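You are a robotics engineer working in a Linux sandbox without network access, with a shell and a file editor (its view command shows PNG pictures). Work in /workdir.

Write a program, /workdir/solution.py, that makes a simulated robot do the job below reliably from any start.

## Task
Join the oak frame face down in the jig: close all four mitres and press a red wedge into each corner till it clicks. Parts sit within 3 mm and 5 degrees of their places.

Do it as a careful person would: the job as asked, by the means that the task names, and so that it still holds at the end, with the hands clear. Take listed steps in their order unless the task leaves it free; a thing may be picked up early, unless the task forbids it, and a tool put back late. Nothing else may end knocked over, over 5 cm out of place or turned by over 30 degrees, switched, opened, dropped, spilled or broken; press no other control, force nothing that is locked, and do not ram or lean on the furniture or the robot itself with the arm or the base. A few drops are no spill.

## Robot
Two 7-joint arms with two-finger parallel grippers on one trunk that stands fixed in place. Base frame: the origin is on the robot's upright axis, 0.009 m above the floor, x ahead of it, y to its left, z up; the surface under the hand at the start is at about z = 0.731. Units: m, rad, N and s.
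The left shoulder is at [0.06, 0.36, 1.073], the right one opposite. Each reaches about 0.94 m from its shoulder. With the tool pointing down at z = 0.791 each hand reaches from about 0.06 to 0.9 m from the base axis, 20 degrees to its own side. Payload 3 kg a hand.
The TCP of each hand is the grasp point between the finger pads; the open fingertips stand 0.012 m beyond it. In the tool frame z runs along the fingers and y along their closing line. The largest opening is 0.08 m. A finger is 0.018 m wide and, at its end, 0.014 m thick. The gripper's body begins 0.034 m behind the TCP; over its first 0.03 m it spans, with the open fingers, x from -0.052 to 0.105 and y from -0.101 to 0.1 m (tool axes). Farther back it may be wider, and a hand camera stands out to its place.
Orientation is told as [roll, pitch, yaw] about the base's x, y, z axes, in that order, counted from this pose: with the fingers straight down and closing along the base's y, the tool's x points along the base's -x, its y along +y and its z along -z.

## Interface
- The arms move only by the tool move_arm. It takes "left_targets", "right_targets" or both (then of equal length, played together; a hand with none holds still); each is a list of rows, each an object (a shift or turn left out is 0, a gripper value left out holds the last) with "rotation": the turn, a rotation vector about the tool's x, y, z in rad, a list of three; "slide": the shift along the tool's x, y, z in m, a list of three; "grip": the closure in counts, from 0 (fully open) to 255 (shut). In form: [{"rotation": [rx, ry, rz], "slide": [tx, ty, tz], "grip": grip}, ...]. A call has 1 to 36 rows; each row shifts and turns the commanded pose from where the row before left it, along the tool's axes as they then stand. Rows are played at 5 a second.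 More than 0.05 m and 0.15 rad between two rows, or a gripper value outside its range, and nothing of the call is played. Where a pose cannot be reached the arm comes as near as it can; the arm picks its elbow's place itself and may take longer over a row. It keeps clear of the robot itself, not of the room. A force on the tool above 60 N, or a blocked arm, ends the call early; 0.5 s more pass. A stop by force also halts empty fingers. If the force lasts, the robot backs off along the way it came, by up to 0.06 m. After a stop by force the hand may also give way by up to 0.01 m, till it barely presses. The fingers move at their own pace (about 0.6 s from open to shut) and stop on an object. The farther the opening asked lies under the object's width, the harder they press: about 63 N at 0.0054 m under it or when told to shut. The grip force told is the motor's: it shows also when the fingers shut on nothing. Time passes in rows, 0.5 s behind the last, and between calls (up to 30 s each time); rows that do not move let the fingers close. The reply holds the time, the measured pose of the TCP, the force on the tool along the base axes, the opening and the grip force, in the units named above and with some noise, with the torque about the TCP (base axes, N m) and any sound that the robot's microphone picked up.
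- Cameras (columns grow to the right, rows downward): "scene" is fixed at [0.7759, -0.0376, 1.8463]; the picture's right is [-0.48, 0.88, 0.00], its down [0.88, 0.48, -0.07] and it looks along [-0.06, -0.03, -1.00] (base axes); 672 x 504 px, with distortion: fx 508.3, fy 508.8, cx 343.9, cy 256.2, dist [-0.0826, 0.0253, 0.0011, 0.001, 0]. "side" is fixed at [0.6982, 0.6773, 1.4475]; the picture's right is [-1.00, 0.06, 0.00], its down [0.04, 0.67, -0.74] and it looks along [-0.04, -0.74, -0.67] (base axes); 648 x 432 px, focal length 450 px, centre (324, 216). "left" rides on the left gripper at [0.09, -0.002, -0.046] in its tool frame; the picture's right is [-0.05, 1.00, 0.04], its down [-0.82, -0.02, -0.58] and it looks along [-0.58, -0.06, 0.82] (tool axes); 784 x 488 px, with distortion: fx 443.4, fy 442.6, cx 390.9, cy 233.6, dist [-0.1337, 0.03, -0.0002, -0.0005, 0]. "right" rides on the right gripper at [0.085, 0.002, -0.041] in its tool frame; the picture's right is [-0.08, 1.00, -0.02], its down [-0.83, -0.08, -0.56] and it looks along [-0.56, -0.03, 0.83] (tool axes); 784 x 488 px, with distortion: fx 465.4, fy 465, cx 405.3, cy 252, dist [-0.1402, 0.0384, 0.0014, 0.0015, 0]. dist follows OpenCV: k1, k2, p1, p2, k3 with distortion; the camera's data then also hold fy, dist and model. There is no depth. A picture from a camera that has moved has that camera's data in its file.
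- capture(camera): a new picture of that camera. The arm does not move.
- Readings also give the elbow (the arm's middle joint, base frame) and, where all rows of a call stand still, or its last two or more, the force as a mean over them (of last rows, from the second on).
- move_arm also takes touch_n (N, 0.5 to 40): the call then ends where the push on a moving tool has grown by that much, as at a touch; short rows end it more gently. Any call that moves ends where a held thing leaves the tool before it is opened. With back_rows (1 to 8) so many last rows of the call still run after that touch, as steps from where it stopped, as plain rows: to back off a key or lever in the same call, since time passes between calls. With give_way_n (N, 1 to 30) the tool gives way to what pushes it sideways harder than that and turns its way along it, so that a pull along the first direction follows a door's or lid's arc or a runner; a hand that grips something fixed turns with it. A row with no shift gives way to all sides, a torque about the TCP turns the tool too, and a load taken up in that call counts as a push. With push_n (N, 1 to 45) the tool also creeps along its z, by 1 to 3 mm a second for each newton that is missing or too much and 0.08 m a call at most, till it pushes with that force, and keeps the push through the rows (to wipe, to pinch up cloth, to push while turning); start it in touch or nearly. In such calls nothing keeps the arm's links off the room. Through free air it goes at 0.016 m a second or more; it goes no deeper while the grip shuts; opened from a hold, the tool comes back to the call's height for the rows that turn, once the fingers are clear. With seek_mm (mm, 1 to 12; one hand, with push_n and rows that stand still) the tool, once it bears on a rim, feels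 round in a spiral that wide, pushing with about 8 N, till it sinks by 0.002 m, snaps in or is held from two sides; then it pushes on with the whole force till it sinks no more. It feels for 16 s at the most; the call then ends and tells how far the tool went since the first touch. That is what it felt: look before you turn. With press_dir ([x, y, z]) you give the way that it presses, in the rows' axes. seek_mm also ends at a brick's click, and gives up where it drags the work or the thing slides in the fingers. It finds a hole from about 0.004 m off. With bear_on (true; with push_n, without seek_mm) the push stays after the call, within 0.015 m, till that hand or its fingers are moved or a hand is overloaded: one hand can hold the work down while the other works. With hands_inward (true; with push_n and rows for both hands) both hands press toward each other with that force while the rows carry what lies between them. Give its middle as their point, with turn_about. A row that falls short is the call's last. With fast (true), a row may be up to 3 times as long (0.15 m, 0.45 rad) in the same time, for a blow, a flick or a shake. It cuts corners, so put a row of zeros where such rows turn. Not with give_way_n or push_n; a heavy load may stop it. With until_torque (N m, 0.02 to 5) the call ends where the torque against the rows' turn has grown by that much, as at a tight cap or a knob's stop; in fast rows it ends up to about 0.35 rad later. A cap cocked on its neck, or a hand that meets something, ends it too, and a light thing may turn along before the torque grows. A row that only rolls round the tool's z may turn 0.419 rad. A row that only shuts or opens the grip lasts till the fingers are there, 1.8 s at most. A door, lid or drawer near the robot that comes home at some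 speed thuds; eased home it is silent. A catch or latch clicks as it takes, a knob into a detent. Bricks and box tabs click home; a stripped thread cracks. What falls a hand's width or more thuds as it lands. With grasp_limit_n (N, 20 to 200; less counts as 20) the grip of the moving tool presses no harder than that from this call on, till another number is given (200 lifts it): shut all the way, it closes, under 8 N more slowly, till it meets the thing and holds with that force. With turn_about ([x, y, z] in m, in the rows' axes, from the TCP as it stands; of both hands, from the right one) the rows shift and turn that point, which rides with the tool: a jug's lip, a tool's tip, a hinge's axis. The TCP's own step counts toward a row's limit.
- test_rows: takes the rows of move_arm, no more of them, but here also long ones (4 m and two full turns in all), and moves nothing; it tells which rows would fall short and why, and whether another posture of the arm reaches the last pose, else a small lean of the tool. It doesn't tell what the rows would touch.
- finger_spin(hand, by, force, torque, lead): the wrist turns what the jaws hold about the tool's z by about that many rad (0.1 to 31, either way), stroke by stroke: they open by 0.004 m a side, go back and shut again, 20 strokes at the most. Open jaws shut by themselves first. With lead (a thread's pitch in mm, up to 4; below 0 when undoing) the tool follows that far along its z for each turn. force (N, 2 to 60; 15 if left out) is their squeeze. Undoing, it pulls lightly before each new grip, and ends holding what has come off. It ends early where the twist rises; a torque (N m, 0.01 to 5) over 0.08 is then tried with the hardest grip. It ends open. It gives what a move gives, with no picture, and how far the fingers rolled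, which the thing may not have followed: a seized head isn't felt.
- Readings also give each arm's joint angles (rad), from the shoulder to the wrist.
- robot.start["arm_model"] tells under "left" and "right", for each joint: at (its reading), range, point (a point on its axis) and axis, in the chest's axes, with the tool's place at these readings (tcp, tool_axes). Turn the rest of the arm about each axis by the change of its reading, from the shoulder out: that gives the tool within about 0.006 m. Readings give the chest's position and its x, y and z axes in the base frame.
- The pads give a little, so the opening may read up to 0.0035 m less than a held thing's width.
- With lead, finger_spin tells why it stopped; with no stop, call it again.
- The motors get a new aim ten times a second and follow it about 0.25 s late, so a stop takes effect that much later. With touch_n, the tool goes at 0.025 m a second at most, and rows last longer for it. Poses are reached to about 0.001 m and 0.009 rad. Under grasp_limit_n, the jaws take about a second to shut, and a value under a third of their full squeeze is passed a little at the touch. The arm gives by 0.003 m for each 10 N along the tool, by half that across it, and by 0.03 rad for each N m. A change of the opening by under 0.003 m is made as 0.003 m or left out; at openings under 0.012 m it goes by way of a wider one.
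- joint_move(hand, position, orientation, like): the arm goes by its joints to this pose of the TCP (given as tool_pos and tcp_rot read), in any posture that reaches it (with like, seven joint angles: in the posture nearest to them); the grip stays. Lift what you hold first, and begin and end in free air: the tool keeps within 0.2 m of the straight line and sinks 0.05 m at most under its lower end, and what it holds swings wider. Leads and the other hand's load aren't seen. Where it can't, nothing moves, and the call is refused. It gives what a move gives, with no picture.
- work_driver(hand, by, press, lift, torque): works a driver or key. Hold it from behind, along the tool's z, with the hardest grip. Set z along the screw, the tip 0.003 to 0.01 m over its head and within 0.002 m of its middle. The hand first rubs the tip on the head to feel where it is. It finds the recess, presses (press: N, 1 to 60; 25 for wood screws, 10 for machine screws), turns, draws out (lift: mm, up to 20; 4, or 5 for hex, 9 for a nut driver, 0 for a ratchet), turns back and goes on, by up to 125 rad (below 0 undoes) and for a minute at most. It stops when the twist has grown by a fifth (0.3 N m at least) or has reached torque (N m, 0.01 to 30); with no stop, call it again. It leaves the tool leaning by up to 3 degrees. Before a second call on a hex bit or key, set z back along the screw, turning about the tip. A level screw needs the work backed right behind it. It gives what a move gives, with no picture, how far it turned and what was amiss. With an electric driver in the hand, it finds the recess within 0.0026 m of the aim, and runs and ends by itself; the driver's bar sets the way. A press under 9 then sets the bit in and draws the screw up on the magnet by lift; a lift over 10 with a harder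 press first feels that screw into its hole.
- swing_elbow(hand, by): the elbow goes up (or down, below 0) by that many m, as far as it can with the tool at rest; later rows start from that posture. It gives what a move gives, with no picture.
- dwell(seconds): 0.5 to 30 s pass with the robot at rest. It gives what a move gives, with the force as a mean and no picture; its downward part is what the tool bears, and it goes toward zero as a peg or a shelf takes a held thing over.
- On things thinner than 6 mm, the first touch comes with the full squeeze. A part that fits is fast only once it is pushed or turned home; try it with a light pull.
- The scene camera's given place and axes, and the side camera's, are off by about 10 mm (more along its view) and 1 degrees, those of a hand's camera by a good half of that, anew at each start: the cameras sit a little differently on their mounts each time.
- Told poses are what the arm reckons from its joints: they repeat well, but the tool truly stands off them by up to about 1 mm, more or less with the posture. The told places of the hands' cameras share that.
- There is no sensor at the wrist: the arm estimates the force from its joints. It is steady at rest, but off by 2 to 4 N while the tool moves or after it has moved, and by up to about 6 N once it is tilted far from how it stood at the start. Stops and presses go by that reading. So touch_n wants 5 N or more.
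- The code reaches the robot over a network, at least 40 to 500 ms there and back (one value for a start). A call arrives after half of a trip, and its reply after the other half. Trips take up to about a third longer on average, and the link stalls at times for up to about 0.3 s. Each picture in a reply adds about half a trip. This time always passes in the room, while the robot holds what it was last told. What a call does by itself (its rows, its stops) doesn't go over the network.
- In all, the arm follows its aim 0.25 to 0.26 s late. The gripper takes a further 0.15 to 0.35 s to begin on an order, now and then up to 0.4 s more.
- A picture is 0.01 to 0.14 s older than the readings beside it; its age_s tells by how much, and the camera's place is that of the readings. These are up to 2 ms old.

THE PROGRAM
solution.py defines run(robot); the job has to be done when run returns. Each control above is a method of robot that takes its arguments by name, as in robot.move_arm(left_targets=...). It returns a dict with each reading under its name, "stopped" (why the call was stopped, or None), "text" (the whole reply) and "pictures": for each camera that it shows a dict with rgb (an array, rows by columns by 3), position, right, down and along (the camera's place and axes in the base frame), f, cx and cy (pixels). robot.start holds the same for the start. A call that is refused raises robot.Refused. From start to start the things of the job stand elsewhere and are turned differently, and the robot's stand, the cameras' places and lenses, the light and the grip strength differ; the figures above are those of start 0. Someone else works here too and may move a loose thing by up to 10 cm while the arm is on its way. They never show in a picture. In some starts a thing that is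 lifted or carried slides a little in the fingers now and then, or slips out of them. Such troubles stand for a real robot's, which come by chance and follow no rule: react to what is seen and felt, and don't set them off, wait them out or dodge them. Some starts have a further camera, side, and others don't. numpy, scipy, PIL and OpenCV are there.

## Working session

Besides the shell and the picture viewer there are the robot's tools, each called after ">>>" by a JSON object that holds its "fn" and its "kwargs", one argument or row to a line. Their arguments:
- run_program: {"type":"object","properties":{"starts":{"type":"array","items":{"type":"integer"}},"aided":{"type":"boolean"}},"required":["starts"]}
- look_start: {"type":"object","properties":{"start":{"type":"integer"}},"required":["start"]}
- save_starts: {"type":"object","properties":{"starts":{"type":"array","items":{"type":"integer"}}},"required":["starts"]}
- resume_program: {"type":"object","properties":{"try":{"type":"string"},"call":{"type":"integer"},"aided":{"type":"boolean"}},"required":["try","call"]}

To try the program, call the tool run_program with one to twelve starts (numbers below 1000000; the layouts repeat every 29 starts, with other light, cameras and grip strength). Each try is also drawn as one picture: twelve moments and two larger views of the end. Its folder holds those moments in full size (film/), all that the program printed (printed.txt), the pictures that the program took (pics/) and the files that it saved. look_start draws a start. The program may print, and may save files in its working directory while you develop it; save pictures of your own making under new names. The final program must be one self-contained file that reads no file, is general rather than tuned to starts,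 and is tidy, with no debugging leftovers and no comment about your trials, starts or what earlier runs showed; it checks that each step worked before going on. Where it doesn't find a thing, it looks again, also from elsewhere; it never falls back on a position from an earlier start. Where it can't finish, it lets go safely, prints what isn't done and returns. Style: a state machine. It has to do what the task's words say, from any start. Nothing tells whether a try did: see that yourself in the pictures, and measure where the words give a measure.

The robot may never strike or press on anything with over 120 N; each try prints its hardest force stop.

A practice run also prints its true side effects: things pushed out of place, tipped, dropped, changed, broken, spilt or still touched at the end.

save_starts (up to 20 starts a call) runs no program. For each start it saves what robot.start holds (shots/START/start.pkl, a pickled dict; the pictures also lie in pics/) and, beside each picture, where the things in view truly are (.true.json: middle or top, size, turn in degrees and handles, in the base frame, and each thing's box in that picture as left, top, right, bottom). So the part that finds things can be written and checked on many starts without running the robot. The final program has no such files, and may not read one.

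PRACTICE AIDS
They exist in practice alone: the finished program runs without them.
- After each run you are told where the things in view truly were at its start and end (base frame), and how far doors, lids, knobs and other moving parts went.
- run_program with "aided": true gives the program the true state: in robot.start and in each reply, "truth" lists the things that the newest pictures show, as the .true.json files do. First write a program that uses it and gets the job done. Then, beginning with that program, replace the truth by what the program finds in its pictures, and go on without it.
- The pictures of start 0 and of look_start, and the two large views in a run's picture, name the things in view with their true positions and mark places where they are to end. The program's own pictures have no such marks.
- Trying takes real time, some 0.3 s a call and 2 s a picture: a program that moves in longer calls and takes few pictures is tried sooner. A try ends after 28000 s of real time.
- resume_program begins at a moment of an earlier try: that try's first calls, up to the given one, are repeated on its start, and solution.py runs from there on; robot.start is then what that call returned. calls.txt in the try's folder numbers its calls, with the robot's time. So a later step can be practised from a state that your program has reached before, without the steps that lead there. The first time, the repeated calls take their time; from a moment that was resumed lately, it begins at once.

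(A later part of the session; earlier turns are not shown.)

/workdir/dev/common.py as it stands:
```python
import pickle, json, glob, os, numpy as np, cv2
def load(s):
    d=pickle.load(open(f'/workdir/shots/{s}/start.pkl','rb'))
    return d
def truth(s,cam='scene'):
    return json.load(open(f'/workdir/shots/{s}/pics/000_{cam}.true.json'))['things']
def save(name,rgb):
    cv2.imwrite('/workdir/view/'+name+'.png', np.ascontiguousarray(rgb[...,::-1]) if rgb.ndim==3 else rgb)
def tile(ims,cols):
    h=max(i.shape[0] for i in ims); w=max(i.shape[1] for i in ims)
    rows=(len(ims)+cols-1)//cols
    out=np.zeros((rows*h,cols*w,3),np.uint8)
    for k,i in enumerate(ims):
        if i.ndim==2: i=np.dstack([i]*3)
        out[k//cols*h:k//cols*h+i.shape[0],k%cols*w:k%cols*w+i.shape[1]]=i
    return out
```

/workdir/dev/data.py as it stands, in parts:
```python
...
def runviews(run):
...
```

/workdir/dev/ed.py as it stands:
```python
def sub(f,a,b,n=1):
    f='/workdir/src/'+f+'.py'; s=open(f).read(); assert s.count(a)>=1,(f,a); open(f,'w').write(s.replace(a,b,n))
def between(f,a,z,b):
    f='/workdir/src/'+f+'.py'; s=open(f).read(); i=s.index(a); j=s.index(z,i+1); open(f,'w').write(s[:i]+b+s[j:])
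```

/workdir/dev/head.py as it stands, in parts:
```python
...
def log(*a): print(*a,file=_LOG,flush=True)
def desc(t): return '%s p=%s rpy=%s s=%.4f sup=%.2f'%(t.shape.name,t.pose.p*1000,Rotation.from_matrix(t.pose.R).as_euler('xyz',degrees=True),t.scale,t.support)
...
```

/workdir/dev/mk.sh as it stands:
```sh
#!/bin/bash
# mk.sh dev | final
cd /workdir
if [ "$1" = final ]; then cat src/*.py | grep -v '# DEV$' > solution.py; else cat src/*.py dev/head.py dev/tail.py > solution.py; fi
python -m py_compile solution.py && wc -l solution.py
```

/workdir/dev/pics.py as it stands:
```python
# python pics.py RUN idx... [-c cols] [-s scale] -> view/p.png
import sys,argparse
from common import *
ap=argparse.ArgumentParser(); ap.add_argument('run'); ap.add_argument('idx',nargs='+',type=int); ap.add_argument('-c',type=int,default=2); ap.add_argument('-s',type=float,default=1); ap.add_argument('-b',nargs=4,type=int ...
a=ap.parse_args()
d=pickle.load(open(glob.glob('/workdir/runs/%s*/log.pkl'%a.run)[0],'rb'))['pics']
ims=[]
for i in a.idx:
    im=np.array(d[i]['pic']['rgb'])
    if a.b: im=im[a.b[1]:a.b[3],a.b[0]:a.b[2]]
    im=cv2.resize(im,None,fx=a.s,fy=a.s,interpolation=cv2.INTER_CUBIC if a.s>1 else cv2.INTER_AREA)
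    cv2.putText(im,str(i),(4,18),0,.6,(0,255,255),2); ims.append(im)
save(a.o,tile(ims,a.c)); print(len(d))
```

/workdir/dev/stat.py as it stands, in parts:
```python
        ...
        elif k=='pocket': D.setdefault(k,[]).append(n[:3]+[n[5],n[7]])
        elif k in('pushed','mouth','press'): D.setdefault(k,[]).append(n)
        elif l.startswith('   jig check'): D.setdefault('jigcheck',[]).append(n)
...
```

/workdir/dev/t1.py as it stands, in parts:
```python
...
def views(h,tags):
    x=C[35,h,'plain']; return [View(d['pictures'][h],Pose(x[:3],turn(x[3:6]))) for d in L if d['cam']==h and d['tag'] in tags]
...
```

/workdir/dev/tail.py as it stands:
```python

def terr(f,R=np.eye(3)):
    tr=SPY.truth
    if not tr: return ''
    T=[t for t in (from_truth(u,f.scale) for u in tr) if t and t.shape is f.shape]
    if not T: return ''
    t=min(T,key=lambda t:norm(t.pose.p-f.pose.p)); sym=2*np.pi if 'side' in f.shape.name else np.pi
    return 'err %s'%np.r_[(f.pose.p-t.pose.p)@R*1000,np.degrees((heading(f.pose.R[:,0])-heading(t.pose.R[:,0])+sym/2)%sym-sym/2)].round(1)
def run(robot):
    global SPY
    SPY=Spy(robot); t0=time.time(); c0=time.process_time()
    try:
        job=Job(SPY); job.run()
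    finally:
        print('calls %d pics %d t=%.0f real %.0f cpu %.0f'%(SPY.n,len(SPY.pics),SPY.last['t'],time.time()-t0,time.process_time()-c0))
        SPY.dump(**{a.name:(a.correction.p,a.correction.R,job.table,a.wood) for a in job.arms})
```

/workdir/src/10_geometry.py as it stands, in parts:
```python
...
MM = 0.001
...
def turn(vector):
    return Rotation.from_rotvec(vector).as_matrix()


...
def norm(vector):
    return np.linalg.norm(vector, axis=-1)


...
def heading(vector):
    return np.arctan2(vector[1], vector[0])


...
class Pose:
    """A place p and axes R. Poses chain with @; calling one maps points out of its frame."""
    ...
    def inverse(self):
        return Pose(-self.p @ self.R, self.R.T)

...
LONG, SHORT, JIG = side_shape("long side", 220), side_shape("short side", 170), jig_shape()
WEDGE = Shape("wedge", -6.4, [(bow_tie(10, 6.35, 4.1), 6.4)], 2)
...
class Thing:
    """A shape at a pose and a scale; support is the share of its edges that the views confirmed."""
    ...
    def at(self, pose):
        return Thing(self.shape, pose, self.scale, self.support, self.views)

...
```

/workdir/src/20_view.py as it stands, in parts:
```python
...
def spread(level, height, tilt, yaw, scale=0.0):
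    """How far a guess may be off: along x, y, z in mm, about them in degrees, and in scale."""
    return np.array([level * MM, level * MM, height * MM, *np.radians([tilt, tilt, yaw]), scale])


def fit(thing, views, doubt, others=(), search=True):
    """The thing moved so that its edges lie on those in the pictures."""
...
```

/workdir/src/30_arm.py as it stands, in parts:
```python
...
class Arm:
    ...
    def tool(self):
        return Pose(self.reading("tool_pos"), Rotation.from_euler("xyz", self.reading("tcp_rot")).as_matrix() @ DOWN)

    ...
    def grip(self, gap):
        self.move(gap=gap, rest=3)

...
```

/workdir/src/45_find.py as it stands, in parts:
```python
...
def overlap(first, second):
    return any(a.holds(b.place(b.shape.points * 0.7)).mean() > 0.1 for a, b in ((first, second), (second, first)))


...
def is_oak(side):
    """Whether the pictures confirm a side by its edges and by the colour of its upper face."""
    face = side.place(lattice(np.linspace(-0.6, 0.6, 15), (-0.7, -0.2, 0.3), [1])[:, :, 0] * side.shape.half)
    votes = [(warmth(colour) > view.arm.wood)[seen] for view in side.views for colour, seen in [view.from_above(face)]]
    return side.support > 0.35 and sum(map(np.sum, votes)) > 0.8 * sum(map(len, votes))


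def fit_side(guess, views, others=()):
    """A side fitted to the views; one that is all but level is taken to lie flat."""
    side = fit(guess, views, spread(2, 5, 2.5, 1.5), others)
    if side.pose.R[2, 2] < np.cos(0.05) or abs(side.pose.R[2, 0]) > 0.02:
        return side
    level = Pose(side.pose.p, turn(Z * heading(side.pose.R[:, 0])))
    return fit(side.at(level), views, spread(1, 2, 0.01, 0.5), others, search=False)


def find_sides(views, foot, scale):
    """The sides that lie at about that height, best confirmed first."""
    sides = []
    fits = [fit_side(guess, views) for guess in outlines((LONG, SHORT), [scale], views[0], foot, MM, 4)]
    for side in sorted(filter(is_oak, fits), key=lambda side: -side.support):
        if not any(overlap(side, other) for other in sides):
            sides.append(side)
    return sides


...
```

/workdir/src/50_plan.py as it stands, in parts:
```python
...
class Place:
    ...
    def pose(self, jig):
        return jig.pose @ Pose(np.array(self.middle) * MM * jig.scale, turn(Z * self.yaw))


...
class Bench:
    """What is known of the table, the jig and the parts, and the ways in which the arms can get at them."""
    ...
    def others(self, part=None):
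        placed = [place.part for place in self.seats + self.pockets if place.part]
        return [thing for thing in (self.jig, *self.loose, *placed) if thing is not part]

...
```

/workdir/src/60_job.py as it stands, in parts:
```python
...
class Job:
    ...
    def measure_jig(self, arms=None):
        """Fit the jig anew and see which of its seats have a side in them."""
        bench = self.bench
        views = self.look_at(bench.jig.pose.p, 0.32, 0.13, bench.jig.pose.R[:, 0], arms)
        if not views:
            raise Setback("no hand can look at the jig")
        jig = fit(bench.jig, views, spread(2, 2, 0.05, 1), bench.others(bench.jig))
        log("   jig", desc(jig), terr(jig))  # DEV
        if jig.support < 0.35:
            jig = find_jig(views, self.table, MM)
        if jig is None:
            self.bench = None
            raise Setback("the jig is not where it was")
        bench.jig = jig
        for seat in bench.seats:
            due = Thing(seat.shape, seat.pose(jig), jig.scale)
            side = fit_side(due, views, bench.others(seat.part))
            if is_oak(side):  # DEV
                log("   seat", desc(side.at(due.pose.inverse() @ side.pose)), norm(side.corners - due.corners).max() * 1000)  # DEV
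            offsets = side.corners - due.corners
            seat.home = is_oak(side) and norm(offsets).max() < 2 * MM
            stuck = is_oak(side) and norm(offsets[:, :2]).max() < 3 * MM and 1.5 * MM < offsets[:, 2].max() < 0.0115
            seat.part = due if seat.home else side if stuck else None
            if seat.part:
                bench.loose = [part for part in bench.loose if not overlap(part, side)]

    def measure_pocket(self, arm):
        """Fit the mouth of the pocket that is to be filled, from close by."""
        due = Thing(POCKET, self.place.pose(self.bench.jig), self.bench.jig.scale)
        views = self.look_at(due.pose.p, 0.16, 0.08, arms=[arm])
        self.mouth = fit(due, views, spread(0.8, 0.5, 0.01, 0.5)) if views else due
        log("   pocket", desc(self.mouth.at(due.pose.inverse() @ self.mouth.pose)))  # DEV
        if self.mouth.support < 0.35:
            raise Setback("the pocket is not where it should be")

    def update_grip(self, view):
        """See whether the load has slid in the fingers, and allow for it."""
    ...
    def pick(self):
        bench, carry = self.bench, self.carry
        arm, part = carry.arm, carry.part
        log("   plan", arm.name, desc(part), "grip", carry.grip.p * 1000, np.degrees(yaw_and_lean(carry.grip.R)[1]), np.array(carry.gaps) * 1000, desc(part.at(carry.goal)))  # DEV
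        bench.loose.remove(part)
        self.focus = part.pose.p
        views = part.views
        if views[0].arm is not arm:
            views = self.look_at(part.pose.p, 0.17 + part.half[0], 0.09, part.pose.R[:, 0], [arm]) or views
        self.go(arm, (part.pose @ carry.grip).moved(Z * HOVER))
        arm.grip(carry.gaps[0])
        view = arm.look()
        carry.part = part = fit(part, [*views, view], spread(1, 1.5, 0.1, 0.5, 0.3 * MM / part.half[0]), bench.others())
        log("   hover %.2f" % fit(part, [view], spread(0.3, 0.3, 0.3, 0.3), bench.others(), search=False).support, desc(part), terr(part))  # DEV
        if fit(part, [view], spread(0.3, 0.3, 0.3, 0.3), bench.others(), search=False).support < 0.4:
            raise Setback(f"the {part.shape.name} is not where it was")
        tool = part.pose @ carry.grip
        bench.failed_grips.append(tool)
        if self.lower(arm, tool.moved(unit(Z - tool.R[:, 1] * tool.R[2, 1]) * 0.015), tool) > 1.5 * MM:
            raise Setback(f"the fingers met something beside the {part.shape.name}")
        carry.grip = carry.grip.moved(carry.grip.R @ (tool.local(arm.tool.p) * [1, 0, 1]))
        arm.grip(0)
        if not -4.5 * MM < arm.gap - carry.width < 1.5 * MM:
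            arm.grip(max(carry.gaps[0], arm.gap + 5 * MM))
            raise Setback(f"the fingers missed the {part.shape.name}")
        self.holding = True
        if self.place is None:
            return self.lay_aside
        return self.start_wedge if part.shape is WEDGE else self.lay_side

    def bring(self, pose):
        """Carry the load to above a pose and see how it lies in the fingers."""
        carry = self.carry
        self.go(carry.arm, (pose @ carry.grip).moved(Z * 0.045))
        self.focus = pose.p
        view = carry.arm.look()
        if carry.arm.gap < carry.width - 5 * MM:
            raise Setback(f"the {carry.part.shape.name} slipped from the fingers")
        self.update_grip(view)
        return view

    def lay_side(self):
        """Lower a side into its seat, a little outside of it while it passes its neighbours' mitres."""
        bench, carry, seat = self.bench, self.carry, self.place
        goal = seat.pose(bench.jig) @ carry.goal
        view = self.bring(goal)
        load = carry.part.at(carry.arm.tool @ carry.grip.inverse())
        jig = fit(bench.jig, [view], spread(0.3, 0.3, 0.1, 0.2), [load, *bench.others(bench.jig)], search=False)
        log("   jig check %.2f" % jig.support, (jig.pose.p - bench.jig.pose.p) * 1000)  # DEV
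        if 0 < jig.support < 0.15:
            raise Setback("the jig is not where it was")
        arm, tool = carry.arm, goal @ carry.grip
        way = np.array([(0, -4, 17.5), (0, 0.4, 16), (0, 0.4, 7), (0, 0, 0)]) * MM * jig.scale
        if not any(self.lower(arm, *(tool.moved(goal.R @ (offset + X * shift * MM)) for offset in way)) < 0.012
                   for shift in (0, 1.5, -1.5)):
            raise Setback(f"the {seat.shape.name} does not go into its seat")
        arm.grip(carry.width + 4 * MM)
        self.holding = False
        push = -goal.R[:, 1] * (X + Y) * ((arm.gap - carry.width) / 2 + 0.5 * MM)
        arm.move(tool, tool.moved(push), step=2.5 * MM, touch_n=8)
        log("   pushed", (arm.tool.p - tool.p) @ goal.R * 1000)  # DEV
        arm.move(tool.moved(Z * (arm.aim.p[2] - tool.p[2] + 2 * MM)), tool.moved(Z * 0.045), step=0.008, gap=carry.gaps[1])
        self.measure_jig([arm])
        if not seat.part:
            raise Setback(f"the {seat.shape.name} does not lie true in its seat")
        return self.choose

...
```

View /workdir/view/p.png

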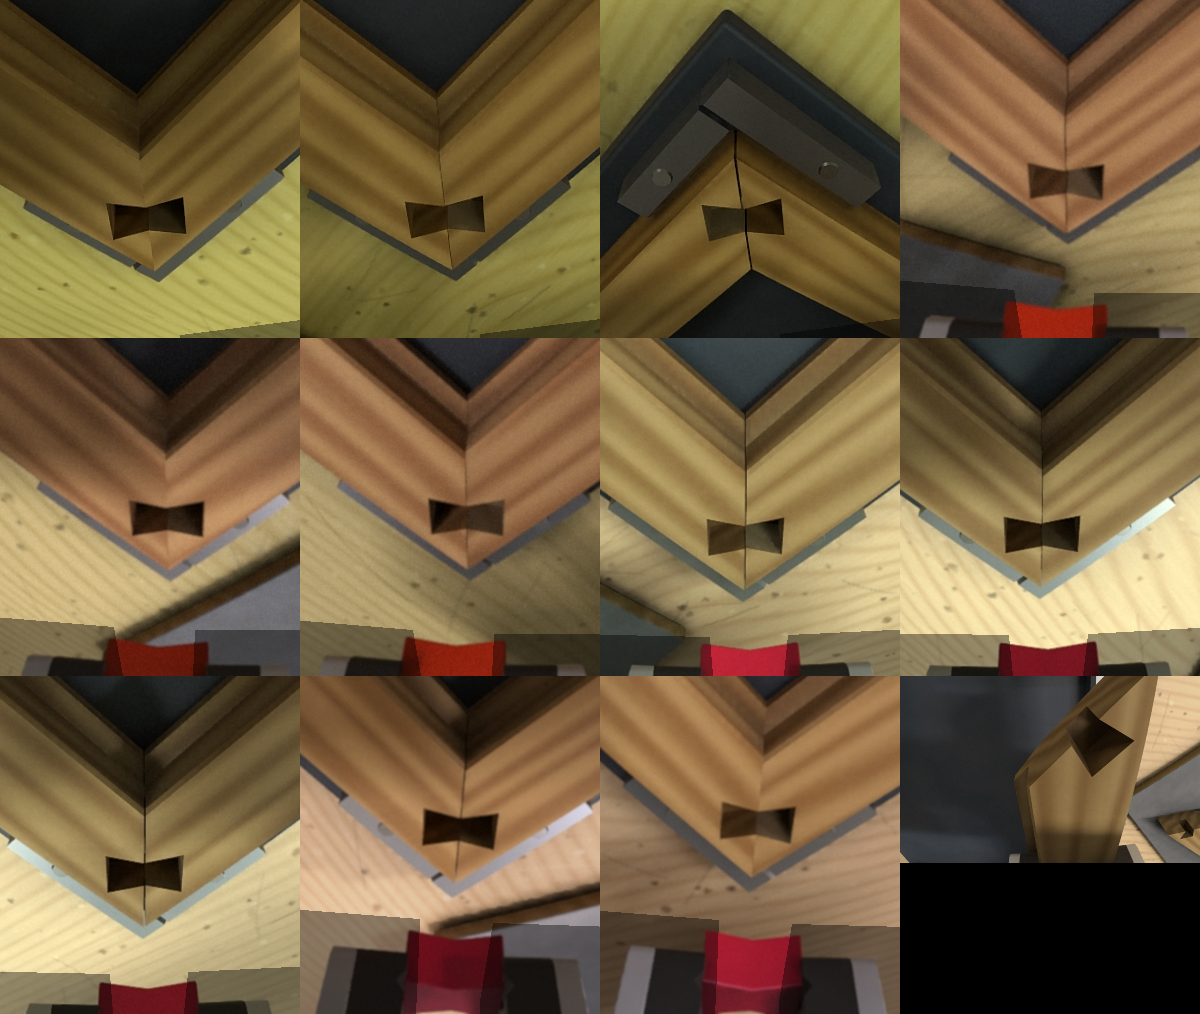

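```bash
cd /workdir && grep -h -B1 SLID runs/014_start*/log.txt | grep held; grep -v '^  #' runs/014_start21/log.txt | grep -v "^wedge\|jig\|choose\|sight" | cut -c1-140 | sed -n '14,66p'; cd dev; python - <<'E'
from data import *
V=runviews('014_start21'); last=None
for i,v in enumerate(V):
    if v.arm:
        t=[(u['centre'],u['tilt']) for u in v.truth if u['name']=='long oak side' and abs(u['centre'][1]+.124)<.01]
        if t and t!=last: print(i,v.n,t); last=t
E
```

```text
   held 0.58 [-1.   -0.35 -0.15] [-0.2  -0.24 -0.28] err [ 0.9 -0.2 -0.7 -0.5]
   held 0.39 [ 0.84 -0.06 -1.47] [ 0.25 -1.78 -0.35] err [-1.   0.9 -1.4 -0.1]
   held 0.72 [-0.16  0.13  1.46] [0.05 2.06 0.29] err [ 0.3 -0.7 -2.8 -0. ]
   plan right short side p=[ 719.3  -277.76  755.08] rpy=[3.21 0.11 1.16] s=0.9617 sup=0.52 grip [-14.43  -3.37  12.  ] [ 0. -0.  0.] [37.89
   hover 0.48 short side p=[ 719.31 -277.98  755.43] rpy=[3.1  0.12 1.3 ] s=0.9578 sup=0.47 err [0.3 0.  1.4 0.3]
   lowered [-1.11  0.32  0.63] [-0.12 -0.01 -0.27]
== lay_side
   held 0.39 [ 0.84 -0.06 -1.47] [ 0.25 -1.78 -0.35] err [-1.   0.9 -1.4 -0.1]
   SLID
   lowered [-0.75  0.18  3.39] [0.54 0.23 0.13]
   pushed [ 0.06 -2.01 -0.41]
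   seat short side p=[0.29 0.02 0.4 ] rpy=[-0.02  0.01 -0.02] s=0.9617 sup=0.65 0.5039795116382036
   seat short side p=[ 0.3  -0.36 -0.23] rpy=[-0.02  0.02  0.04] s=0.9617 sup=0.75 0.5601974665885507
== pick
   plan left long side p=[568.93 237.49 754.49] rpy=[ 0.    0.   -4.47] s=0.9617 sup=0.72 grip [28.85 -3.37 12.  ] [ 0. -0.  0.] [37.89 37.8
   hover 0.70 long side p=[569.15 237.34 754.98] rpy=[ 0.07 -0.01 -4.51] s=0.9609 sup=0.72 err [ 0.2 -0.7  1.   0.5]
   lowered [-0.25 -0.3   0.42] [ 0.03 -0.11  0.12]
== lay_side
   held 0.72 [-0.16  0.13  1.46] [0.05 2.06 0.29] err [ 0.3 -0.7 -2.8 -0. ]
   SLID
   lowered [0.24 0.06 0.67] [ 0.01 -0.14 -0.09]
   pushed [ 0.25 -1.96 -0.33]
   seat long side p=[-0.   -0.23  0.16] rpy=[ 0.02  0.01 -0.01] s=0.9617 sup=0.76 0.28716184821065677
   seat short side p=[-0.2  -0.49 -0.19] rpy=[-0.01  0.02  0.  ] s=0.9617 sup=0.75 0.5667940181484212
== pick
   plan left long side p=[667.04 160.21 755.34] rpy=[-0.   -0.   -8.09] s=0.9617 sup=0.77 grip [-46.16  -3.37  12.  ] [ 0. -0.  0.] [37.89 3
   hover 0.70 long side p=[666.92 160.12 754.93] rpy=[-0.03 -0.07 -8.04] s=0.9640 sup=0.76 err [-0.1  0.1  0.9 -0. ]
   lowered [ 0.08 -0.05  0.53] [ 0.2  -0.01 -0.04]
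== lay_side
   held 0.60 [ 0.17 -0.26 -0.11] [ 0.1  -0.24 -0.24] err [ 0.1  0.  -1.  -0. ]
   lowered [-0.24  0.69  0.53] [-0.12 -0.09 -0.12]
   pushed [ 0.13 -1.58  0.43]
   seat long side p=[-0.18 -0.09  0.49] rpy=[-0.03 -0.02  0.02] s=0.9617 sup=0.70 0.5586763042192924
   seat long side p=[ 0.02 -0.26  0.13] rpy=[0.03 0.02 0.  ] s=0.9617 sup=0.76 0.3172037338759429
   seat short side p=[ 0.06 -0.49 -0.29] rpy=[-0.02  0.03  0.03] s=0.9617 sup=0.77 0.5934443285525489
   seat long side p=[-0.29  0.09  1.26] rpy=[-0.01 -0.02  0.04] s=0.9617 sup=0.52 1.3307692390551822
   seat long side p=[0.26 0.04 1.46] rpy=[0.01 0.02 0.02] s=0.9617 sup=0.65 1.5117957141827112
   seat short side p=[-0.02 -0.23  0.26] rpy=[-0.02  0.01  0.08] s=0.9617 sup=0.58 0.44109804519971385
== pick
   plan right short side p=[ 765.55 -388.31  754.8 ] rpy=[ 0.    0.   18.24] s=0.9617 sup=0.54 grip [-12.75  -3.37  13.14] [ 0.    8.02 -0. 
   hover 0.57 short side p=[ 765.56 -388.45  754.91] rpy=[ 0.13 -0.03 18.29] s=0.9627 sup=0.56 err [-0.4 -0.5  0.9  0.3]
   lowered [-0.41 -0.02 -0.33] [0.12 0.13 0.  ]
== lay_side
   held 0.57 [ 0.01 -0.64 -0.15] [-0.2  -0.06 -0.17] err [-0.3  0.8 -0.7  0.1]
   lowered [ 0.47 -0.07  0.55] [ 0.08 -0.12  0.05]
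   pushed [-0.31 -1.8  -0.75]
   seat long side p=[ 0.22 -0.18  0.54] rpy=[ 0.02 -0.01  0.09] s=0.9617 sup=0.45 0.6709963072178395
   seat long side p=[-0.04 -0.11  0.62] rpy=[-0.02  0.01  0.01] s=0.9617 sup=0.56 0.6602911364475906
   seat short side p=[-0.02 -0.29  0.15] rpy=[-0.01 -0.02  0.03] s=0.9617 sup=0.56 0.3682900842619531
   seat short side p=[-0.27 -0.2  -0.18] rpy=[ 0.01  0.02 -0.07] s=0.9617 sup=0.52 0.4641134234632739
   pocket pocket p=[-0.26  0.46 -0.34] rpy=[ 0.    0.   -0.09] s=0.9617 sup=0.72
== pick
   plan right wedge p=[ 609.11 -390.48  749.86] rpy=[  0.     0.   119.47] s=0.9617 sup=0.66 grip [ 0.   0.  10.7] [-0. -0.  0.] [29.23 29.2
   hover 0.73 wedge p=[ 609.16 -390.54  749.91] rpy=[ -0.     0.   119.38] s=0.9480 sup=0.71 err [ 0.2  0.5 -0.1  0.4]
   lowered [0.04 0.34 0.39] [-0.1  -0.05 -0.1 ]
== start_wedge
48 219 [([0.686, -0.124, 0.807], 0)]
49 229 [([0.686, -0.123, 0.759], 0)]
61 315 [([0.686, -0.124, 0.759], 0)]
75 393 [([0.687, -0.123, 0.759], 0)]
87 474 [([0.687, -0.124, 0.759], 0)]
```

```bash
cd /workdir/dev; python - <<'E'
from data import *
V=runviews('014_start21'); last=None
for i,v in enumerate(V):
    if v.arm:
        t=[(u['centre'],u['tilt']) for u in v.truth if u['name']=='long oak side' and abs(u['centre'][1]-.003)<.01]
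        if t and t!=last: print(i,v.n,t); last=t
E
grep -B8 "7.9168" ../runs/014_start21/log.txt | grep capture; grep -B3 "adopt short side p=\[ 719.3" ../runs/014_start21/log.txt | grep capture; python pics.py 014_start21 65 24 -c 2 -s 1.6 -b 180 60 600 440
```

```text
44 193 [([0.659, 0.003, 0.805], 2)]
45 203 [([0.659, 0.003, 0.759], 0)]
75 393 [([0.66, 0.003, 0.759], 0)]
79 425 [([0.659, 0.003, 0.759], 0)]
87 474 [([0.66, 0.003, 0.759], 0)]
  #336 capture right -> pic 64
  #339 capture right -> pic 65
  #96 capture right -> pic 25
89
```

View /workdir/view/p.png

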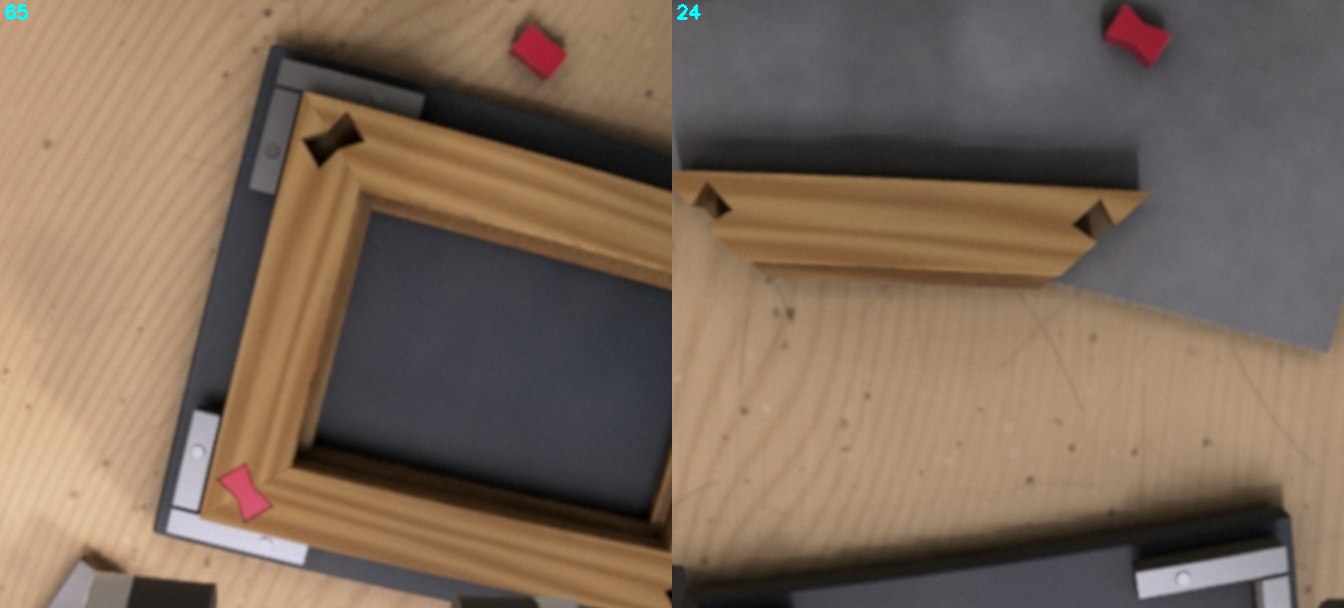

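```bash
cd /workdir/dev; cat > q4.py <<'E'
from data import *
import re,sys
rows=[]
for f in sum((sorted(glob.glob('/workdir/runs/%s*/log.txt'%a)) for a in sys.argv[1:]),[]):
    run=f.split('/')[-2]; V=runviews(run); L=open(f).read().split('\n')
    for i,l in enumerate(L):
        if l.startswith('   jig jig') and 'capture' in L[i-1]:
            k=int(L[i-1].split()[-1]); n=[float(x) for x in re.findall(r'-?\d+\.?\d*',l)]
            jig=Thing(JIG,Pose(np.array(n[:3])/1000,Rotation.from_euler('xyz',n[3:6],degrees=True).as_matrix()),n[6]); b=Bench([],None,jig)
            D=[Thing(s.shape,s.pose(jig),jig.scale) for s in b.seats]
            T=[min([(norm(np.array(u['centre'])-d.pose.p),u['tilt']) for u in V[k].truth if 'oak' in u['name']],default=(1,0)) for d in D]
            for d,t in zip(D,T):
                oth=[jig]+[e for e,u in zip(D,T) if e is not d and u[0]<.004]
                a=fit(d,V[k-1:k+1],spread(.7,.3,.01,.4),oth,search=False); c=fit(d,V[k-1:k+1],spread(2,4,1.5,1),oth)
                rows.append((run,k,t[0]*1000,t[1],a.support,norm(a.corners-d.corners).max()*1000,c.support,norm(c.corners-d.corners).max()*1000,is_oak(a)))
ok=[r for r in rows if r[2]<3 and r[3]==0]; A=np.array([r[2:] for r in ok],float)
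print(len(ok),'tight sup',np.percentile(A[:,2],[0,5,50]),'off',np.percentile(A[:,3],[50,95,100]),'gain',np.percentile(A[:,4]-A[:,2],[50,95,100]),'oak',A[:,6].mean())
E=np.array([r[2:] for r in rows if r[2]>30],float); print('empty',len(E),E[:,2].max(),E[:,4].max(),E[:,6].max())
for r in rows:
    if r[2]<30 and (r not in ok or r[6]-r[4]>.07 or r[5]>1.7): print(r[0],r[1],np.array(r[2:],float))
E
python q4.py 013 014
```

```text
118 tight sup [0.42 0.48 0.63] off [0.5  1.   2.42] gain [0.01 0.05 0.09] oak 1.0
empty 80 0.36415147650218893 0.3379936189211114 0.0
013_start4 40 [2.14 0.   0.73 2.38 0.73 2.44 1.  ]
013_start4 42 [2.33 0.   0.74 2.42 0.73 2.48 1.  ]
013_start4 55 [11.62  7.    0.42  0.48  0.77 23.35  1.  ]
013_start4 57 [11.63  7.    0.42  0.38  0.77 23.52  1.  ]
013_start4 64 [1.32 0.   0.65 0.86 0.72 6.44 1.  ]
013_start4 66 [1.54 0.   0.65 0.96 0.73 5.36 1.  ]
014_start5 58 [1.61 0.   0.45 0.6  0.54 3.03 1.  ]
014_start5 95 [1.57 0.   0.42 0.4  0.51 1.31 1.  ]
```

```bash
cd /workdir/dev && python - <<'E'
from ed import *
f='60_job'
between('45_find','def fit_side','def find_sides','''def fit_side(guess, views):
    """A side fitted to the views. It is taken to lie flat unless a tilt fits clearly better."""
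    tilted = fit(guess, views, spread(2, 5, 2.5, 1.5))
    level = Pose(tilted.pose.p, turn(Z * heading(tilted.pose.R[:, 0])))
    flat = fit(tilted.at(level), views, spread(1, 2, 0.01, 0.5), search=False)
    return tilted if tilted.support > flat.support + 0.06 else flat


''')
between(f,'            side = fit_side(due, views','    def measure_pocket','''            side = fit(due, views, spread(0.7, 0.3, 0.01, 0.4), bench.others(seat.part), search=False)
            askew = fit(due, views, spread(2, 4, 1.5, 1), bench.others(seat.part))
            gain = askew.support - side.support  # DEV
            side = askew if askew.support > side.support + 0.14 else side
            if is_oak(side):  # DEV
                log("   seat", desc(side.at(due.pose.inverse() @ side.pose)), norm(side.corners - due.corners).max() * 1000, gain)  # DEV
            offsets = side.corners - due.corners
            seat.home = is_oak(side) and norm(offsets).max() < 1.8 * MM
            stuck = is_oak(side) and norm(offsets[:, :2]).max() < 3 * MM and 1.5 * MM < offsets[:, 2].max() < 0.0115
            seat.part = due if seat.home else side if stuck else None
            if seat.part:
                bench.loose = [part for part in bench.loose if not overlap(part, side)]

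''')
between(f,'        view = self.bring(goal)\n','        arm, tool = carry.arm, goal','''        self.bring(goal)
''')
sub(f,'* MM * jig.scale\n        if not any(self.lower','* MM * bench.jig.scale\n        if not any(self.lower')
sub(f,'''        self.update_grip(view)
''','''        if carry.part.shape is not WEDGE:
            self.update_grip(view)
        else:  # DEV
            log("   heldw", terr(carry.part.at(carry.arm.tool @ carry.grip.inverse()), carry.arm.tool.R))  # DEV
''')
sub(f,'search=False).support < 0.4:','search=False).support < 0.33:')
E
sed -i "s/n\[7:9\]/n[7:10]/; s/('pushed','mouth','press')/('pushed','mouth','press','heldw')/" stat.py; mv stat.py st.py; ./mk.sh dev
```

```text
1418 solution.py
```

>>> {"fn": "run_program", "kwargs": {
  "starts": [0,3,6,8,13,28,2,24],
  "aided": true
}}

```text
start 0: the program ran to its end; ended at 756 s after 540 calls; force stops 1, the hardest at 60 N; side effects: none; picture: runs/015_start0/film.png
truly, at the start (base frame, m): frame jig middle [0.735, -0.061, 0.744], turned 152.0 degrees; long oak side middle [0.793, -0.421, 0.751], turned -169.0 degrees; short oak side middle [0.705, 0.183, 0.751], turned 0.0 degrees; long oak side middle [0.845, -0.284, 0.751], turned -21.0 degrees; short oak side middle [0.923, -0.418, 0.751], turned -89.0 degrees; red corner wedge middle [0.794, 0.203, 0.746], turned 85.0 degrees; red corner wedge middle [0.77, 0.314, 0.746], turned 126.0 degrees; red corner wedge middle [0.743, 0.107, 0.746], turned 45.0 degrees; red corner wedge middle [0.795, 0.29, 0.746], turned 104.0 degrees; long side board middle [0.824, -0.349, 0.736], turned 81.0 degrees; short side board middle [0.747, 0.21, 0.736], turned 81.0 degrees
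truly, at the end (base frame, m): frame jig middle [0.736, -0.062, 0.744], turned 153.0 degrees; long oak side middle [0.765, -0.005, 0.755], turned 153.0 degrees; short oak side middle [0.813, -0.101, 0.755], turned 63.0 degrees; long oak side middle [0.707, -0.118, 0.755], turned -27.0 degrees; short oak side middle [0.659, -0.021, 0.755], turned -117.0 degrees; red corner wedge middle [0.785, -0.161, 0.759], turned -27.0 degrees; red corner wedge middle [0.687, 0.038, 0.759], turned -27.0 degrees; red corner wedge middle [0.846, -0.044, 0.759], turned 63.0 degrees; red corner wedge middle [0.626, -0.079, 0.759], turned -118.0 degrees
choose: no short side is in sight and within reach
The frame is joined and all four wedges are home.
calls 540 pics 103 t=756 real 622 cpu 43

start 3: the program ran to its end; ended at 3942 s after 2468 calls; force stops 0; side effects: none; picture: runs/015_start3/film.png
truly, at the start (base frame, m): frame jig middle [0.684, 0.013, 0.754], turned 81.0 degrees; long oak side middle [0.748, 0.319, 0.76], turned 172.0 degrees; short oak side middle [0.817, -0.243, 0.76], turned 0.0 degrees; long oak side middle [0.742, 0.263, 0.76], turned -16.0 degrees; short oak side middle [0.851, -0.321, 0.76], turned 173.0 degrees; red corner wedge middle [0.713, -0.372, 0.755], turned -138.0 degrees; red corner wedge middle [0.686, -0.269, 0.755], turned 140.0 degrees; red corner wedge middle [0.664, -0.168, 0.747], turned 119.0 degrees; red corner wedge middle [0.812, -0.397, 0.747], turned 3.0 degrees; long side board middle [0.748, 0.302, 0.744], turned -88.0 degrees; short side board middle [0.786, -0.27, 0.744], turned -79.0 degrees
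truly, at the end (base frame, m): frame jig middle [0.684, 0.013, 0.754], turned 81.0 degrees; long oak side middle [0.756, 0.003, 0.767], turned 81.0 degrees; short oak side middle [0.698, 0.112, 0.767], turned 171.0 degrees; long oak side middle [0.612, 0.024, 0.767], turned -99.0 degrees; short oak side middle [0.851, -0.321, 0.76], turned 173.0 degrees; red corner wedge middle [0.713, -0.372, 0.755], turned -138.0 degrees; red corner wedge middle [0.686, -0.269, 0.755], turned 140.0 degrees; red corner wedge middle [0.664, -0.168, 0.747], turned 119.0 degrees; red corner wedge middle [0.812, -0.397, 0.747], turned 3.0 degrees
choose: no short side is in sight and within reach
choose: no short side is in sight and within reach
choose: no short side is in sight and within reach
choose: no short side is in sight and within reach
choose: no short side is in sight and within reach
choose: no short side is in sight and within reach
choose: no short side is in sight and within reach
survey: the right arm stopped on its way
choose: no short side is in sight and within reach
choose: no short side is in sight and within reach
choose: no short side is in sight and within reach
choose: no short side is in sight and within reach
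choose: no short side is in sight and within reach
choose: no short side is in sight and within reach
choose: no short side is in sight and within reach
choose: no short side is in sight and within reach
Not done: the short side at (-92, 0) mm in the jig; the wedge at (95, 70) mm in the jig; the wedge at (95, -70) mm in the jig; the wedge at (-95, 70) mm in the jig; the wedge at (-95, -70) mm in the jig
calls 2468 pics 541 t=3942 real 2480 cpu 334

start 6: the program ran to its end; ended at 1060 s after 801 calls; force stops 0; side effects: none; picture: runs/015_start6/film.png
truly, at the start (base frame, m): frame jig middle [0.587, -0.147, 0.756], turned 76.0 degrees; long oak side middle [0.738, 0.17, 0.764], turned 158.0 degrees; short oak side middle [0.647, 0.067, 0.764], turned 175.0 degrees; long oak side middle [0.586, -0.345, 0.764], turned -6.0 degrees; short oak side middle [0.708, 0.121, 0.764], turned -13.0 degrees; red corner wedge middle [0.692, -0.005, 0.759], turned -132.0 degrees; red corner wedge middle [0.62, 0.205, 0.759], turned -31.0 degrees; red corner wedge middle [0.548, 0.057, 0.759], turned 75.0 degrees; red corner wedge middle [0.54, -0.554, 0.753], turned -6.0 degrees; short side board middle [0.684, 0.101, 0.748], turned 72.0 degrees; long side board middle [0.606, -0.442, 0.748], turned 88.0 degrees
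truly, at the end (base frame, m): frame jig middle [0.588, -0.147, 0.756], turned 76.0 degrees; long oak side middle [0.523, -0.13, 0.768], turned -104.0 degrees; short oak side middle [0.61, -0.058, 0.768], turned 166.0 degrees; long oak side middle [0.653, -0.163, 0.768], turned 76.0 degrees; short oak side middle [0.566, -0.235, 0.768], turned -14.0 degrees; red corner wedge middle [0.544, -0.038, 0.772], turned 166.0 degrees; red corner wedge middle [0.632, -0.255, 0.772], turned -15.0 degrees; red corner wedge middle [0.678, -0.072, 0.772], turned 76.0 degrees; red corner wedge middle [0.498, -0.221, 0.772], turned -14.0 degrees
press_wedge: the wedge did not click
press_wedge: the wedge did not click
press_wedge: the wedge did not click
press_wedge: the wedge did not click
press_wedge: the wedge did not click
press_wedge: the wedge did not click
press_wedge: the wedge did not click
press_wedge: the wedge did not click
press_wedge: the wedge did not click
press_wedge: the wedge did not click
press_wedge: the wedge did not click
press_wedge: the wedge did not click
press_wedge: the wedge did not click
press_wedge: the wedge did not click
press_wedge: the wedge did not click
press_wedge: the wedge did not click
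Not done: the wedge at (-95, 70) mm in the jig
calls 801 pics 159 t=1060 real 998 cpu 50

start 8: the program ran to its end; ended at 700 s after 493 calls; force stops 0; side effects: none; picture: runs/015_start8/film.png
truly, at the start (base frame, m): frame jig middle [0.755, -0.104, 0.758], turned -82.0 degrees; long oak side middle [0.776, -0.406, 0.765], turned -158.0 degrees; short oak side middle [0.745, 0.154, 0.765], turned 12.0 degrees; long oak side middle [0.743, 0.083, 0.765], turned 10.0 degrees; short oak side middle [0.724, 0.221, 0.765], turned 31.0 degrees; red corner wedge middle [0.837, -0.258, 0.752], turned -76.0 degrees; red corner wedge middle [0.849, 0.208, 0.761], turned -139.0 degrees; red corner wedge middle [0.833, -0.481, 0.756], turned 49.0 degrees; red corner wedge middle [0.772, 0.284, 0.761], turned -155.0 degrees; long side board middle [0.796, -0.369, 0.75], turned 84.0 degrees; short side board middle [0.764, 0.196, 0.75], turned 111.0 degrees
truly, at the end (base frame, m): frame jig middle [0.755, -0.104, 0.758], turned -82.0 degrees; long oak side middle [0.69, -0.113, 0.77], turned -82.0 degrees; short oak side middle [0.767, -0.193, 0.77], turned 8.0 degrees; long oak side middle [0.82, -0.095, 0.77], turned 98.0 degrees; short oak side middle [0.743, -0.014, 0.77], turned -172.0 degrees; red corner wedge middle [0.836, -0.187, 0.775], turned -172.0 degrees; red corner wedge middle [0.675, -0.02, 0.775], turned -172.0 degrees; red corner wedge middle [0.7, -0.205, 0.775], turned 98.0 degrees; red corner wedge middle [0.811, -0.002, 0.775], turned -82.0 degrees
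pick: the long side is not where it was
The frame is joined and all four wedges are home.
calls 493 pics 88 t=700 real 550 cpu 29

start 13: the program ran to its end; ended at 1005 s after 702 calls; force stops 0; side effects: key right was pushed out of place; picture: runs/015_start13/film.png
truly, at the start (base frame, m): frame jig middle [0.752, -0.185, 0.762], turned -174.0 degrees; long oak side middle [0.758, -0.493, 0.768], turned -157.0 degrees; short oak side middle [0.666, 0.061, 0.769], turned -11.0 degrees; long oak side middle [0.764, -0.383, 0.768], turned 180.0 degrees; short oak side middle [0.682, 0.16, 0.769], turned 152.0 degrees; red corner wedge middle [0.608, 0.02, 0.764], turned 149.0 degrees; red corner wedge middle [0.681, 0.205, 0.764], turned 107.0 degrees; red corner wedge middle [0.801, 0.16, 0.764], turned 172.0 degrees; red corner wedge middle [0.666, 0.007, 0.764], turned -143.0 degrees; short side board middle [0.703, 0.099, 0.753], turned 82.0 degrees; long side board middle [0.73, -0.475, 0.752], turned 93.0 degrees
truly, at the end (base frame, m): frame jig middle [0.752, -0.185, 0.762], turned -174.0 degrees; long oak side middle [0.758, -0.493, 0.768], turned -157.0 degrees; short oak side middle [0.888, 0.072, 0.769], turned -7.0 degrees; long oak side middle [0.764, -0.383, 0.768], turned 180.0 degrees; short oak side middle [0.846, -0.174, 0.774], turned 96.0 degrees; red corner wedge middle [0.776, 0.024, 0.764], turned 153.0 degrees; red corner wedge middle [0.834, 0.213, 0.764], turned 112.0 degrees; red corner wedge middle [0.957, 0.178, 0.764], turned 176.0 degrees; red corner wedge middle [0.834, 0.015, 0.764], turned -139.0 degrees
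lay_side: the short side does not lie true in its seat
choose: no short side is in sight and within reach
choose: no short side is in sight and within reach
Not done: the long side at (0, -67) mm in the jig; the long side at (0, 67) mm in the jig; the short side at (92, 0) mm in the jig; the short side at (-92, 0) mm in the jig; the wedge at (95, 70) mm in the jig; the wedge at (95, -70) mm in the jig; the wedge at (-95, 70) mm in the jig; the wedge at (-95, -70) mm in the jig
calls 702 pics 122 t=1005 real 760 cpu 80

start 28: the program ran to its end; ended at 1023 s after 648 calls; force stops 0; side effects: none; picture: runs/015_start28/film.png
truly, at the start (base frame, m): frame jig middle [0.774, -0.084, 0.757], turned -85.0 degrees; long oak side middle [0.877, -0.399, 0.764], turned -36.0 degrees; short oak side middle [0.807, -0.312, 0.764], turned -171.0 degrees; long oak side middle [0.814, 0.106, 0.763], turned -2.0 degrees; short oak side middle [0.842, 0.251, 0.764], turned -7.0 degrees; red corner wedge middle [0.697, -0.42, 0.76], turned -134.0 degrees; red corner wedge middle [0.748, -0.361, 0.76], turned 166.0 degrees; red corner wedge middle [0.759, -0.454, 0.76], turned -41.0 degrees; red corner wedge middle [0.677, -0.289, 0.76], turned 51.0 degrees; long side board middle [0.825, 0.214, 0.748], turned -106.0 degrees
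truly, at the end (base frame, m): frame jig middle [0.774, -0.084, 0.757], turned -85.0 degrees; long oak side middle [0.843, -0.078, 0.77], turned 95.0 degrees; short oak side middle [0.766, 0.011, 0.77], turned -175.0 degrees; long oak side middle [0.705, -0.09, 0.77], turned -85.0 degrees; short oak side middle [0.782, -0.179, 0.77], turned 5.0 degrees; red corner wedge middle [0.854, -0.176, 0.774], turned -174.0 degrees; red corner wedge middle [0.694, 0.007, 0.774], turned 6.0 degrees; red corner wedge middle [0.71, -0.188, 0.774], turned 95.0 degrees; red corner wedge middle [0.837, 0.02, 0.774], turned -85.0 degrees
The frame is joined and all four wedges are home.
calls 648 pics 109 t=1023 real 762 cpu 47

start 2: the program ran to its end; ended at 632 s after 400 calls; force stops 0; side effects: none; picture: runs/015_start2/film.png
truly, at the start (base frame, m): frame jig middle [0.669, -0.207, 0.746], turned 175.0 degrees; long oak side middle [0.693, -0.48, 0.752], turned -176.0 degrees; short oak side middle [0.651, 0.151, 0.753], turned 6.0 degrees; long oak side middle [0.676, 0.002, 0.753], turned 166.0 degrees; short oak side middle [0.681, -0.55, 0.752], turned -31.0 degrees; red corner wedge middle [0.593, -0.406, 0.748], turned 35.0 degrees; red corner wedge middle [0.561, -0.583, 0.748], turned -73.0 degrees; red corner wedge middle [0.652, -0.609, 0.748], turned -131.0 degrees; red corner wedge middle [0.535, -0.437, 0.748], turned -11.0 degrees; long side board middle [0.683, 0.05, 0.737], turned -96.0 degrees; short side board middle [0.628, -0.507, 0.737], turned -97.0 degrees
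truly, at the end (base frame, m): frame jig middle [0.669, -0.207, 0.746], turned 175.0 degrees; long oak side middle [0.676, -0.137, 0.758], turned 175.0 degrees; short oak side middle [0.765, -0.216, 0.758], turned 85.0 degrees; long oak side middle [0.663, -0.277, 0.759], turned -5.0 degrees; short oak side middle [0.573, -0.198, 0.759], turned -95.0 degrees; red corner wedge middle [0.761, -0.289, 0.763], turned -5.0 degrees; red corner wedge middle [0.577, -0.125, 0.763], turned -5.0 degrees; red corner wedge middle [0.563, -0.271, 0.763], turned -96.0 degrees; red corner wedge middle [0.775, -0.143, 0.763], turned -95.0 degrees
The frame is joined and all four wedges are home.
calls 400 pics 76 t=632 real 500 cpu 23

start 24: the program ran to its end; ended at 716 s after 485 calls; force stops 0; side effects: none; picture: runs/015_start24/film.png
truly, at the start (base frame, m): frame jig middle [0.622, -0.203, 0.752], turned -167.0 degrees; long oak side middle [0.858, 0.165, 0.757], turned -171.0 degrees; short oak side middle [0.599, 0.077, 0.76], turned 178.0 degrees; long oak side middle [0.69, -0.448, 0.759], turned -11.0 degrees; short oak side middle [0.632, 0.164, 0.76], turned 176.0 degrees; red corner wedge middle [0.654, -0.598, 0.746], turned 26.0 degrees; red corner wedge middle [0.672, 0.205, 0.755], turned -78.0 degrees; red corner wedge middle [0.737, 0.084, 0.755], turned 27.0 degrees; red corner wedge middle [0.628, 0.223, 0.755], turned -77.0 degrees; short side board middle [0.664, 0.106, 0.744], turned 67.0 degrees; long side board middle [0.674, -0.481, 0.744], turned 75.0 degrees
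truly, at the end (base frame, m): frame jig middle [0.622, -0.203, 0.752], turned -167.0 degrees; long oak side middle [0.637, -0.267, 0.764], turned 13.0 degrees; short oak side middle [0.535, -0.223, 0.764], turned -77.0 degrees; long oak side middle [0.608, -0.14, 0.764], turned -167.0 degrees; short oak side middle [0.709, -0.183, 0.764], turned 103.0 degrees; red corner wedge middle [0.517, -0.157, 0.768], turned 13.0 degrees; red corner wedge middle [0.728, -0.249, 0.768], turned 13.0 degrees; red corner wedge middle [0.548, -0.29, 0.768], turned 104.0 degrees; red corner wedge middle [0.697, -0.116, 0.768], turned 103.0 degrees
pick: the fingers missed the long side
The frame is joined and all four wedges are home.
calls 485 pics 88 t=716 real 562 cpu 28
```

```bash
cd /workdir; grep -v '^  #' runs/015_start13/log.txt | grep -v "^wedge\|jig \|choose\|sight\|calib" | cut -c1-210 | sed -n '10,34p'; echo; grep -v '^  #' runs/015_start13/log.txt | grep == | awk '{printf "%s ",$2}'; echo; grep -A12 "== drag" runs/015_start0/log.txt | grep -v join | cut -c1-260
```

```text
   adopt wedge p=[606.95  20.46 761.74] rpy=[-0.   -0.   13.97] s=1.0680 sup=0.77 err [-1.   0.5 -2.3 -0. ]
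== pick
   plan right short side p=[680.7  160.14 766.71] rpy=[ -0.    -0.   152.35] s=1.0680 sup=0.78 grip [19.34 -3.74 17.76] [ 0.   16.04 -0.  ] [40.97 40.97] short side p=[0.   4.   4.86] rpy=[-16.04   0.     0.  ]
   hover 0.74 short side p=[681.78 160.11 769.63] rpy=[ -0.    -0.02 152.51] s=1.0701 sup=0.82 
   lowered [-0.16 -0.45 -0.09] [-0.22 -0.17  0.15]
== lay_side
   held 0.51 [ 0.1   0.11 -0.17] [-0.05 -0.14  0.04] err [-0.2  0.1 -1.5  0.2]
   lowered [-0.24  0.22 -0.8 ] [-0.16  0.11 -0.06]
   pushed [ 0.01 -2.87 -0.41]
   seat short side p=[0.5  3.22 0.24] rpy=[-0.    0.   -0.31] s=1.0680 sup=0.72 3.7442965347096067 0.00550801944864876
!! the short side does not lie true in its seat
== recover
   seat short side p=[0.48 3.23 0.27] rpy=[-0.   -0.   -0.34] s=1.0680 sup=0.73 3.7891791497497906 0.002147705286876911
== survey
   adopt short side p=[ 846.14 -174.37  775.37] rpy=[ 0.    0.   95.91] s=1.0680 sup=0.80 err [ 0.1 -0.4  1.4 -0.1]
== drag
   lowered [ 0.25 -0.05  9.13] [ 0.    0.   -0.03]
== survey
   adopt short side p=[679.31  61.59 766.42] rpy=[  0.     0.   -11.31] s=1.0680 sup=0.70 err [-0.7 -0.4 -2.6 -0.3]
== drag
   lowered [0.32 0.47 8.13] [ 0.04 -0.16  0.1 ]
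== survey
   adopt short side p=[695.78  60.23 766.65] rpy=[  0.     0.   -11.24] s=1.0680 sup=0.67 err [-1.2  0.2 -2.4 -0.2]
== drag
   lowered [-0.05  0.14  7.8 ] [-0.06 -0.1  -0.01]

find_jig calibrate survey choose sight_place pick lay_side recover survey choose drag survey choose drag survey choose drag survey choose drag survey choose drag survey choose drag survey choose drag survey choose drag survey choose drag survey choose drag survey choose drag survey choose drag survey choose drag survey choose recover survey choose drag survey choose drag survey choose drag survey choose drag survey choose leave 
== drag
  #242 t=320.9 move r 3  p [ 918.7 -415.8  832.1] r [  0.    48.01 134.87] F [-1.85, 0.8, 1.45] E [ 383. -350. 1117.] gap 0.0 48N  
  #243 t=322.0 move r 2  p [ 918.2 -415.8  797.1] r [ -0.11  48.01 134.82] F [1.8, -2.8, 1.8] E [ 386. -351. 1089.] gap 0.0 48N  
  #244 t=325.3 move r 11 {'touch_n': 8} p [ 918.6 -415.3  776.3] r [ -0.29  48.19 134.7 ] F [0.8, -1.9, -0.6] E [ 386. -352. 1069.] gap 0.0 48N stopped in row 11 (right hand): TOUCH 
   lowered [0.39 0.35 5.85] [ 0.   -0.27 -0.08]
  #245 t=329.9 move r 20 {'push_n': 10, 'press_dir': [-0.7431448254773942, -0.0, 0.6691306063588581]} p [ 814.4 -354.9  755.2] r [ -0.63  48.19 134.7 ] F [1.2, -1.6, 9.6] E [ 364. -284. 1166.] gap 0.0 48N  
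  #246 t=331.6 move r 5  p [ 813.4 -356.7  790.1] r [  0.29  48.07 135.28] F [0.7, -0.4, -0.1] E [ 355. -287. 1193.] gap 0.0 48N  
== survey
--
== drag
  #322 t=437.3 move r 3  p [ 913.2 -410.9  831.6] r [ -0.11  42.11 134.87] F [-0.58, -1.74, 1.21] E [ 383. -351. 1124.] gap 0.0 48N  
  #323 t=438.3 move r 2  p [ 913.  -411.5  797.2] r [ -0.11  42.23 134.87] F [-0.4, -2.6, 1.0] E [ 386. -352. 1096.] gap 0.0 49N  
  #324 t=441.4 move r 11 {'touch_n': 8} p [ 913.8 -411.   776.5] r [ -0.06  42.11 134.87] F [-0.5, -1.8, 1.4] E [ 387. -353. 1076.] gap 0.0 48N stopped in row 11 (right hand): TOUCH 
   lowered [0.7  0.42 5.96] [-0.05 -0.11 -0.09]
  #325 t=446.2 move r 21 {'push_n': 10, 'press_dir': [-0.6691306063588582, -0.0, 0.7431448254773942]} p [ 810.9 -353.1  776.6] r [ -0.4   42.51 134.7 ] F [4.0, -5.0, 10.8] E [ 358. -293. 1188.] gap 0.0 48N  
```

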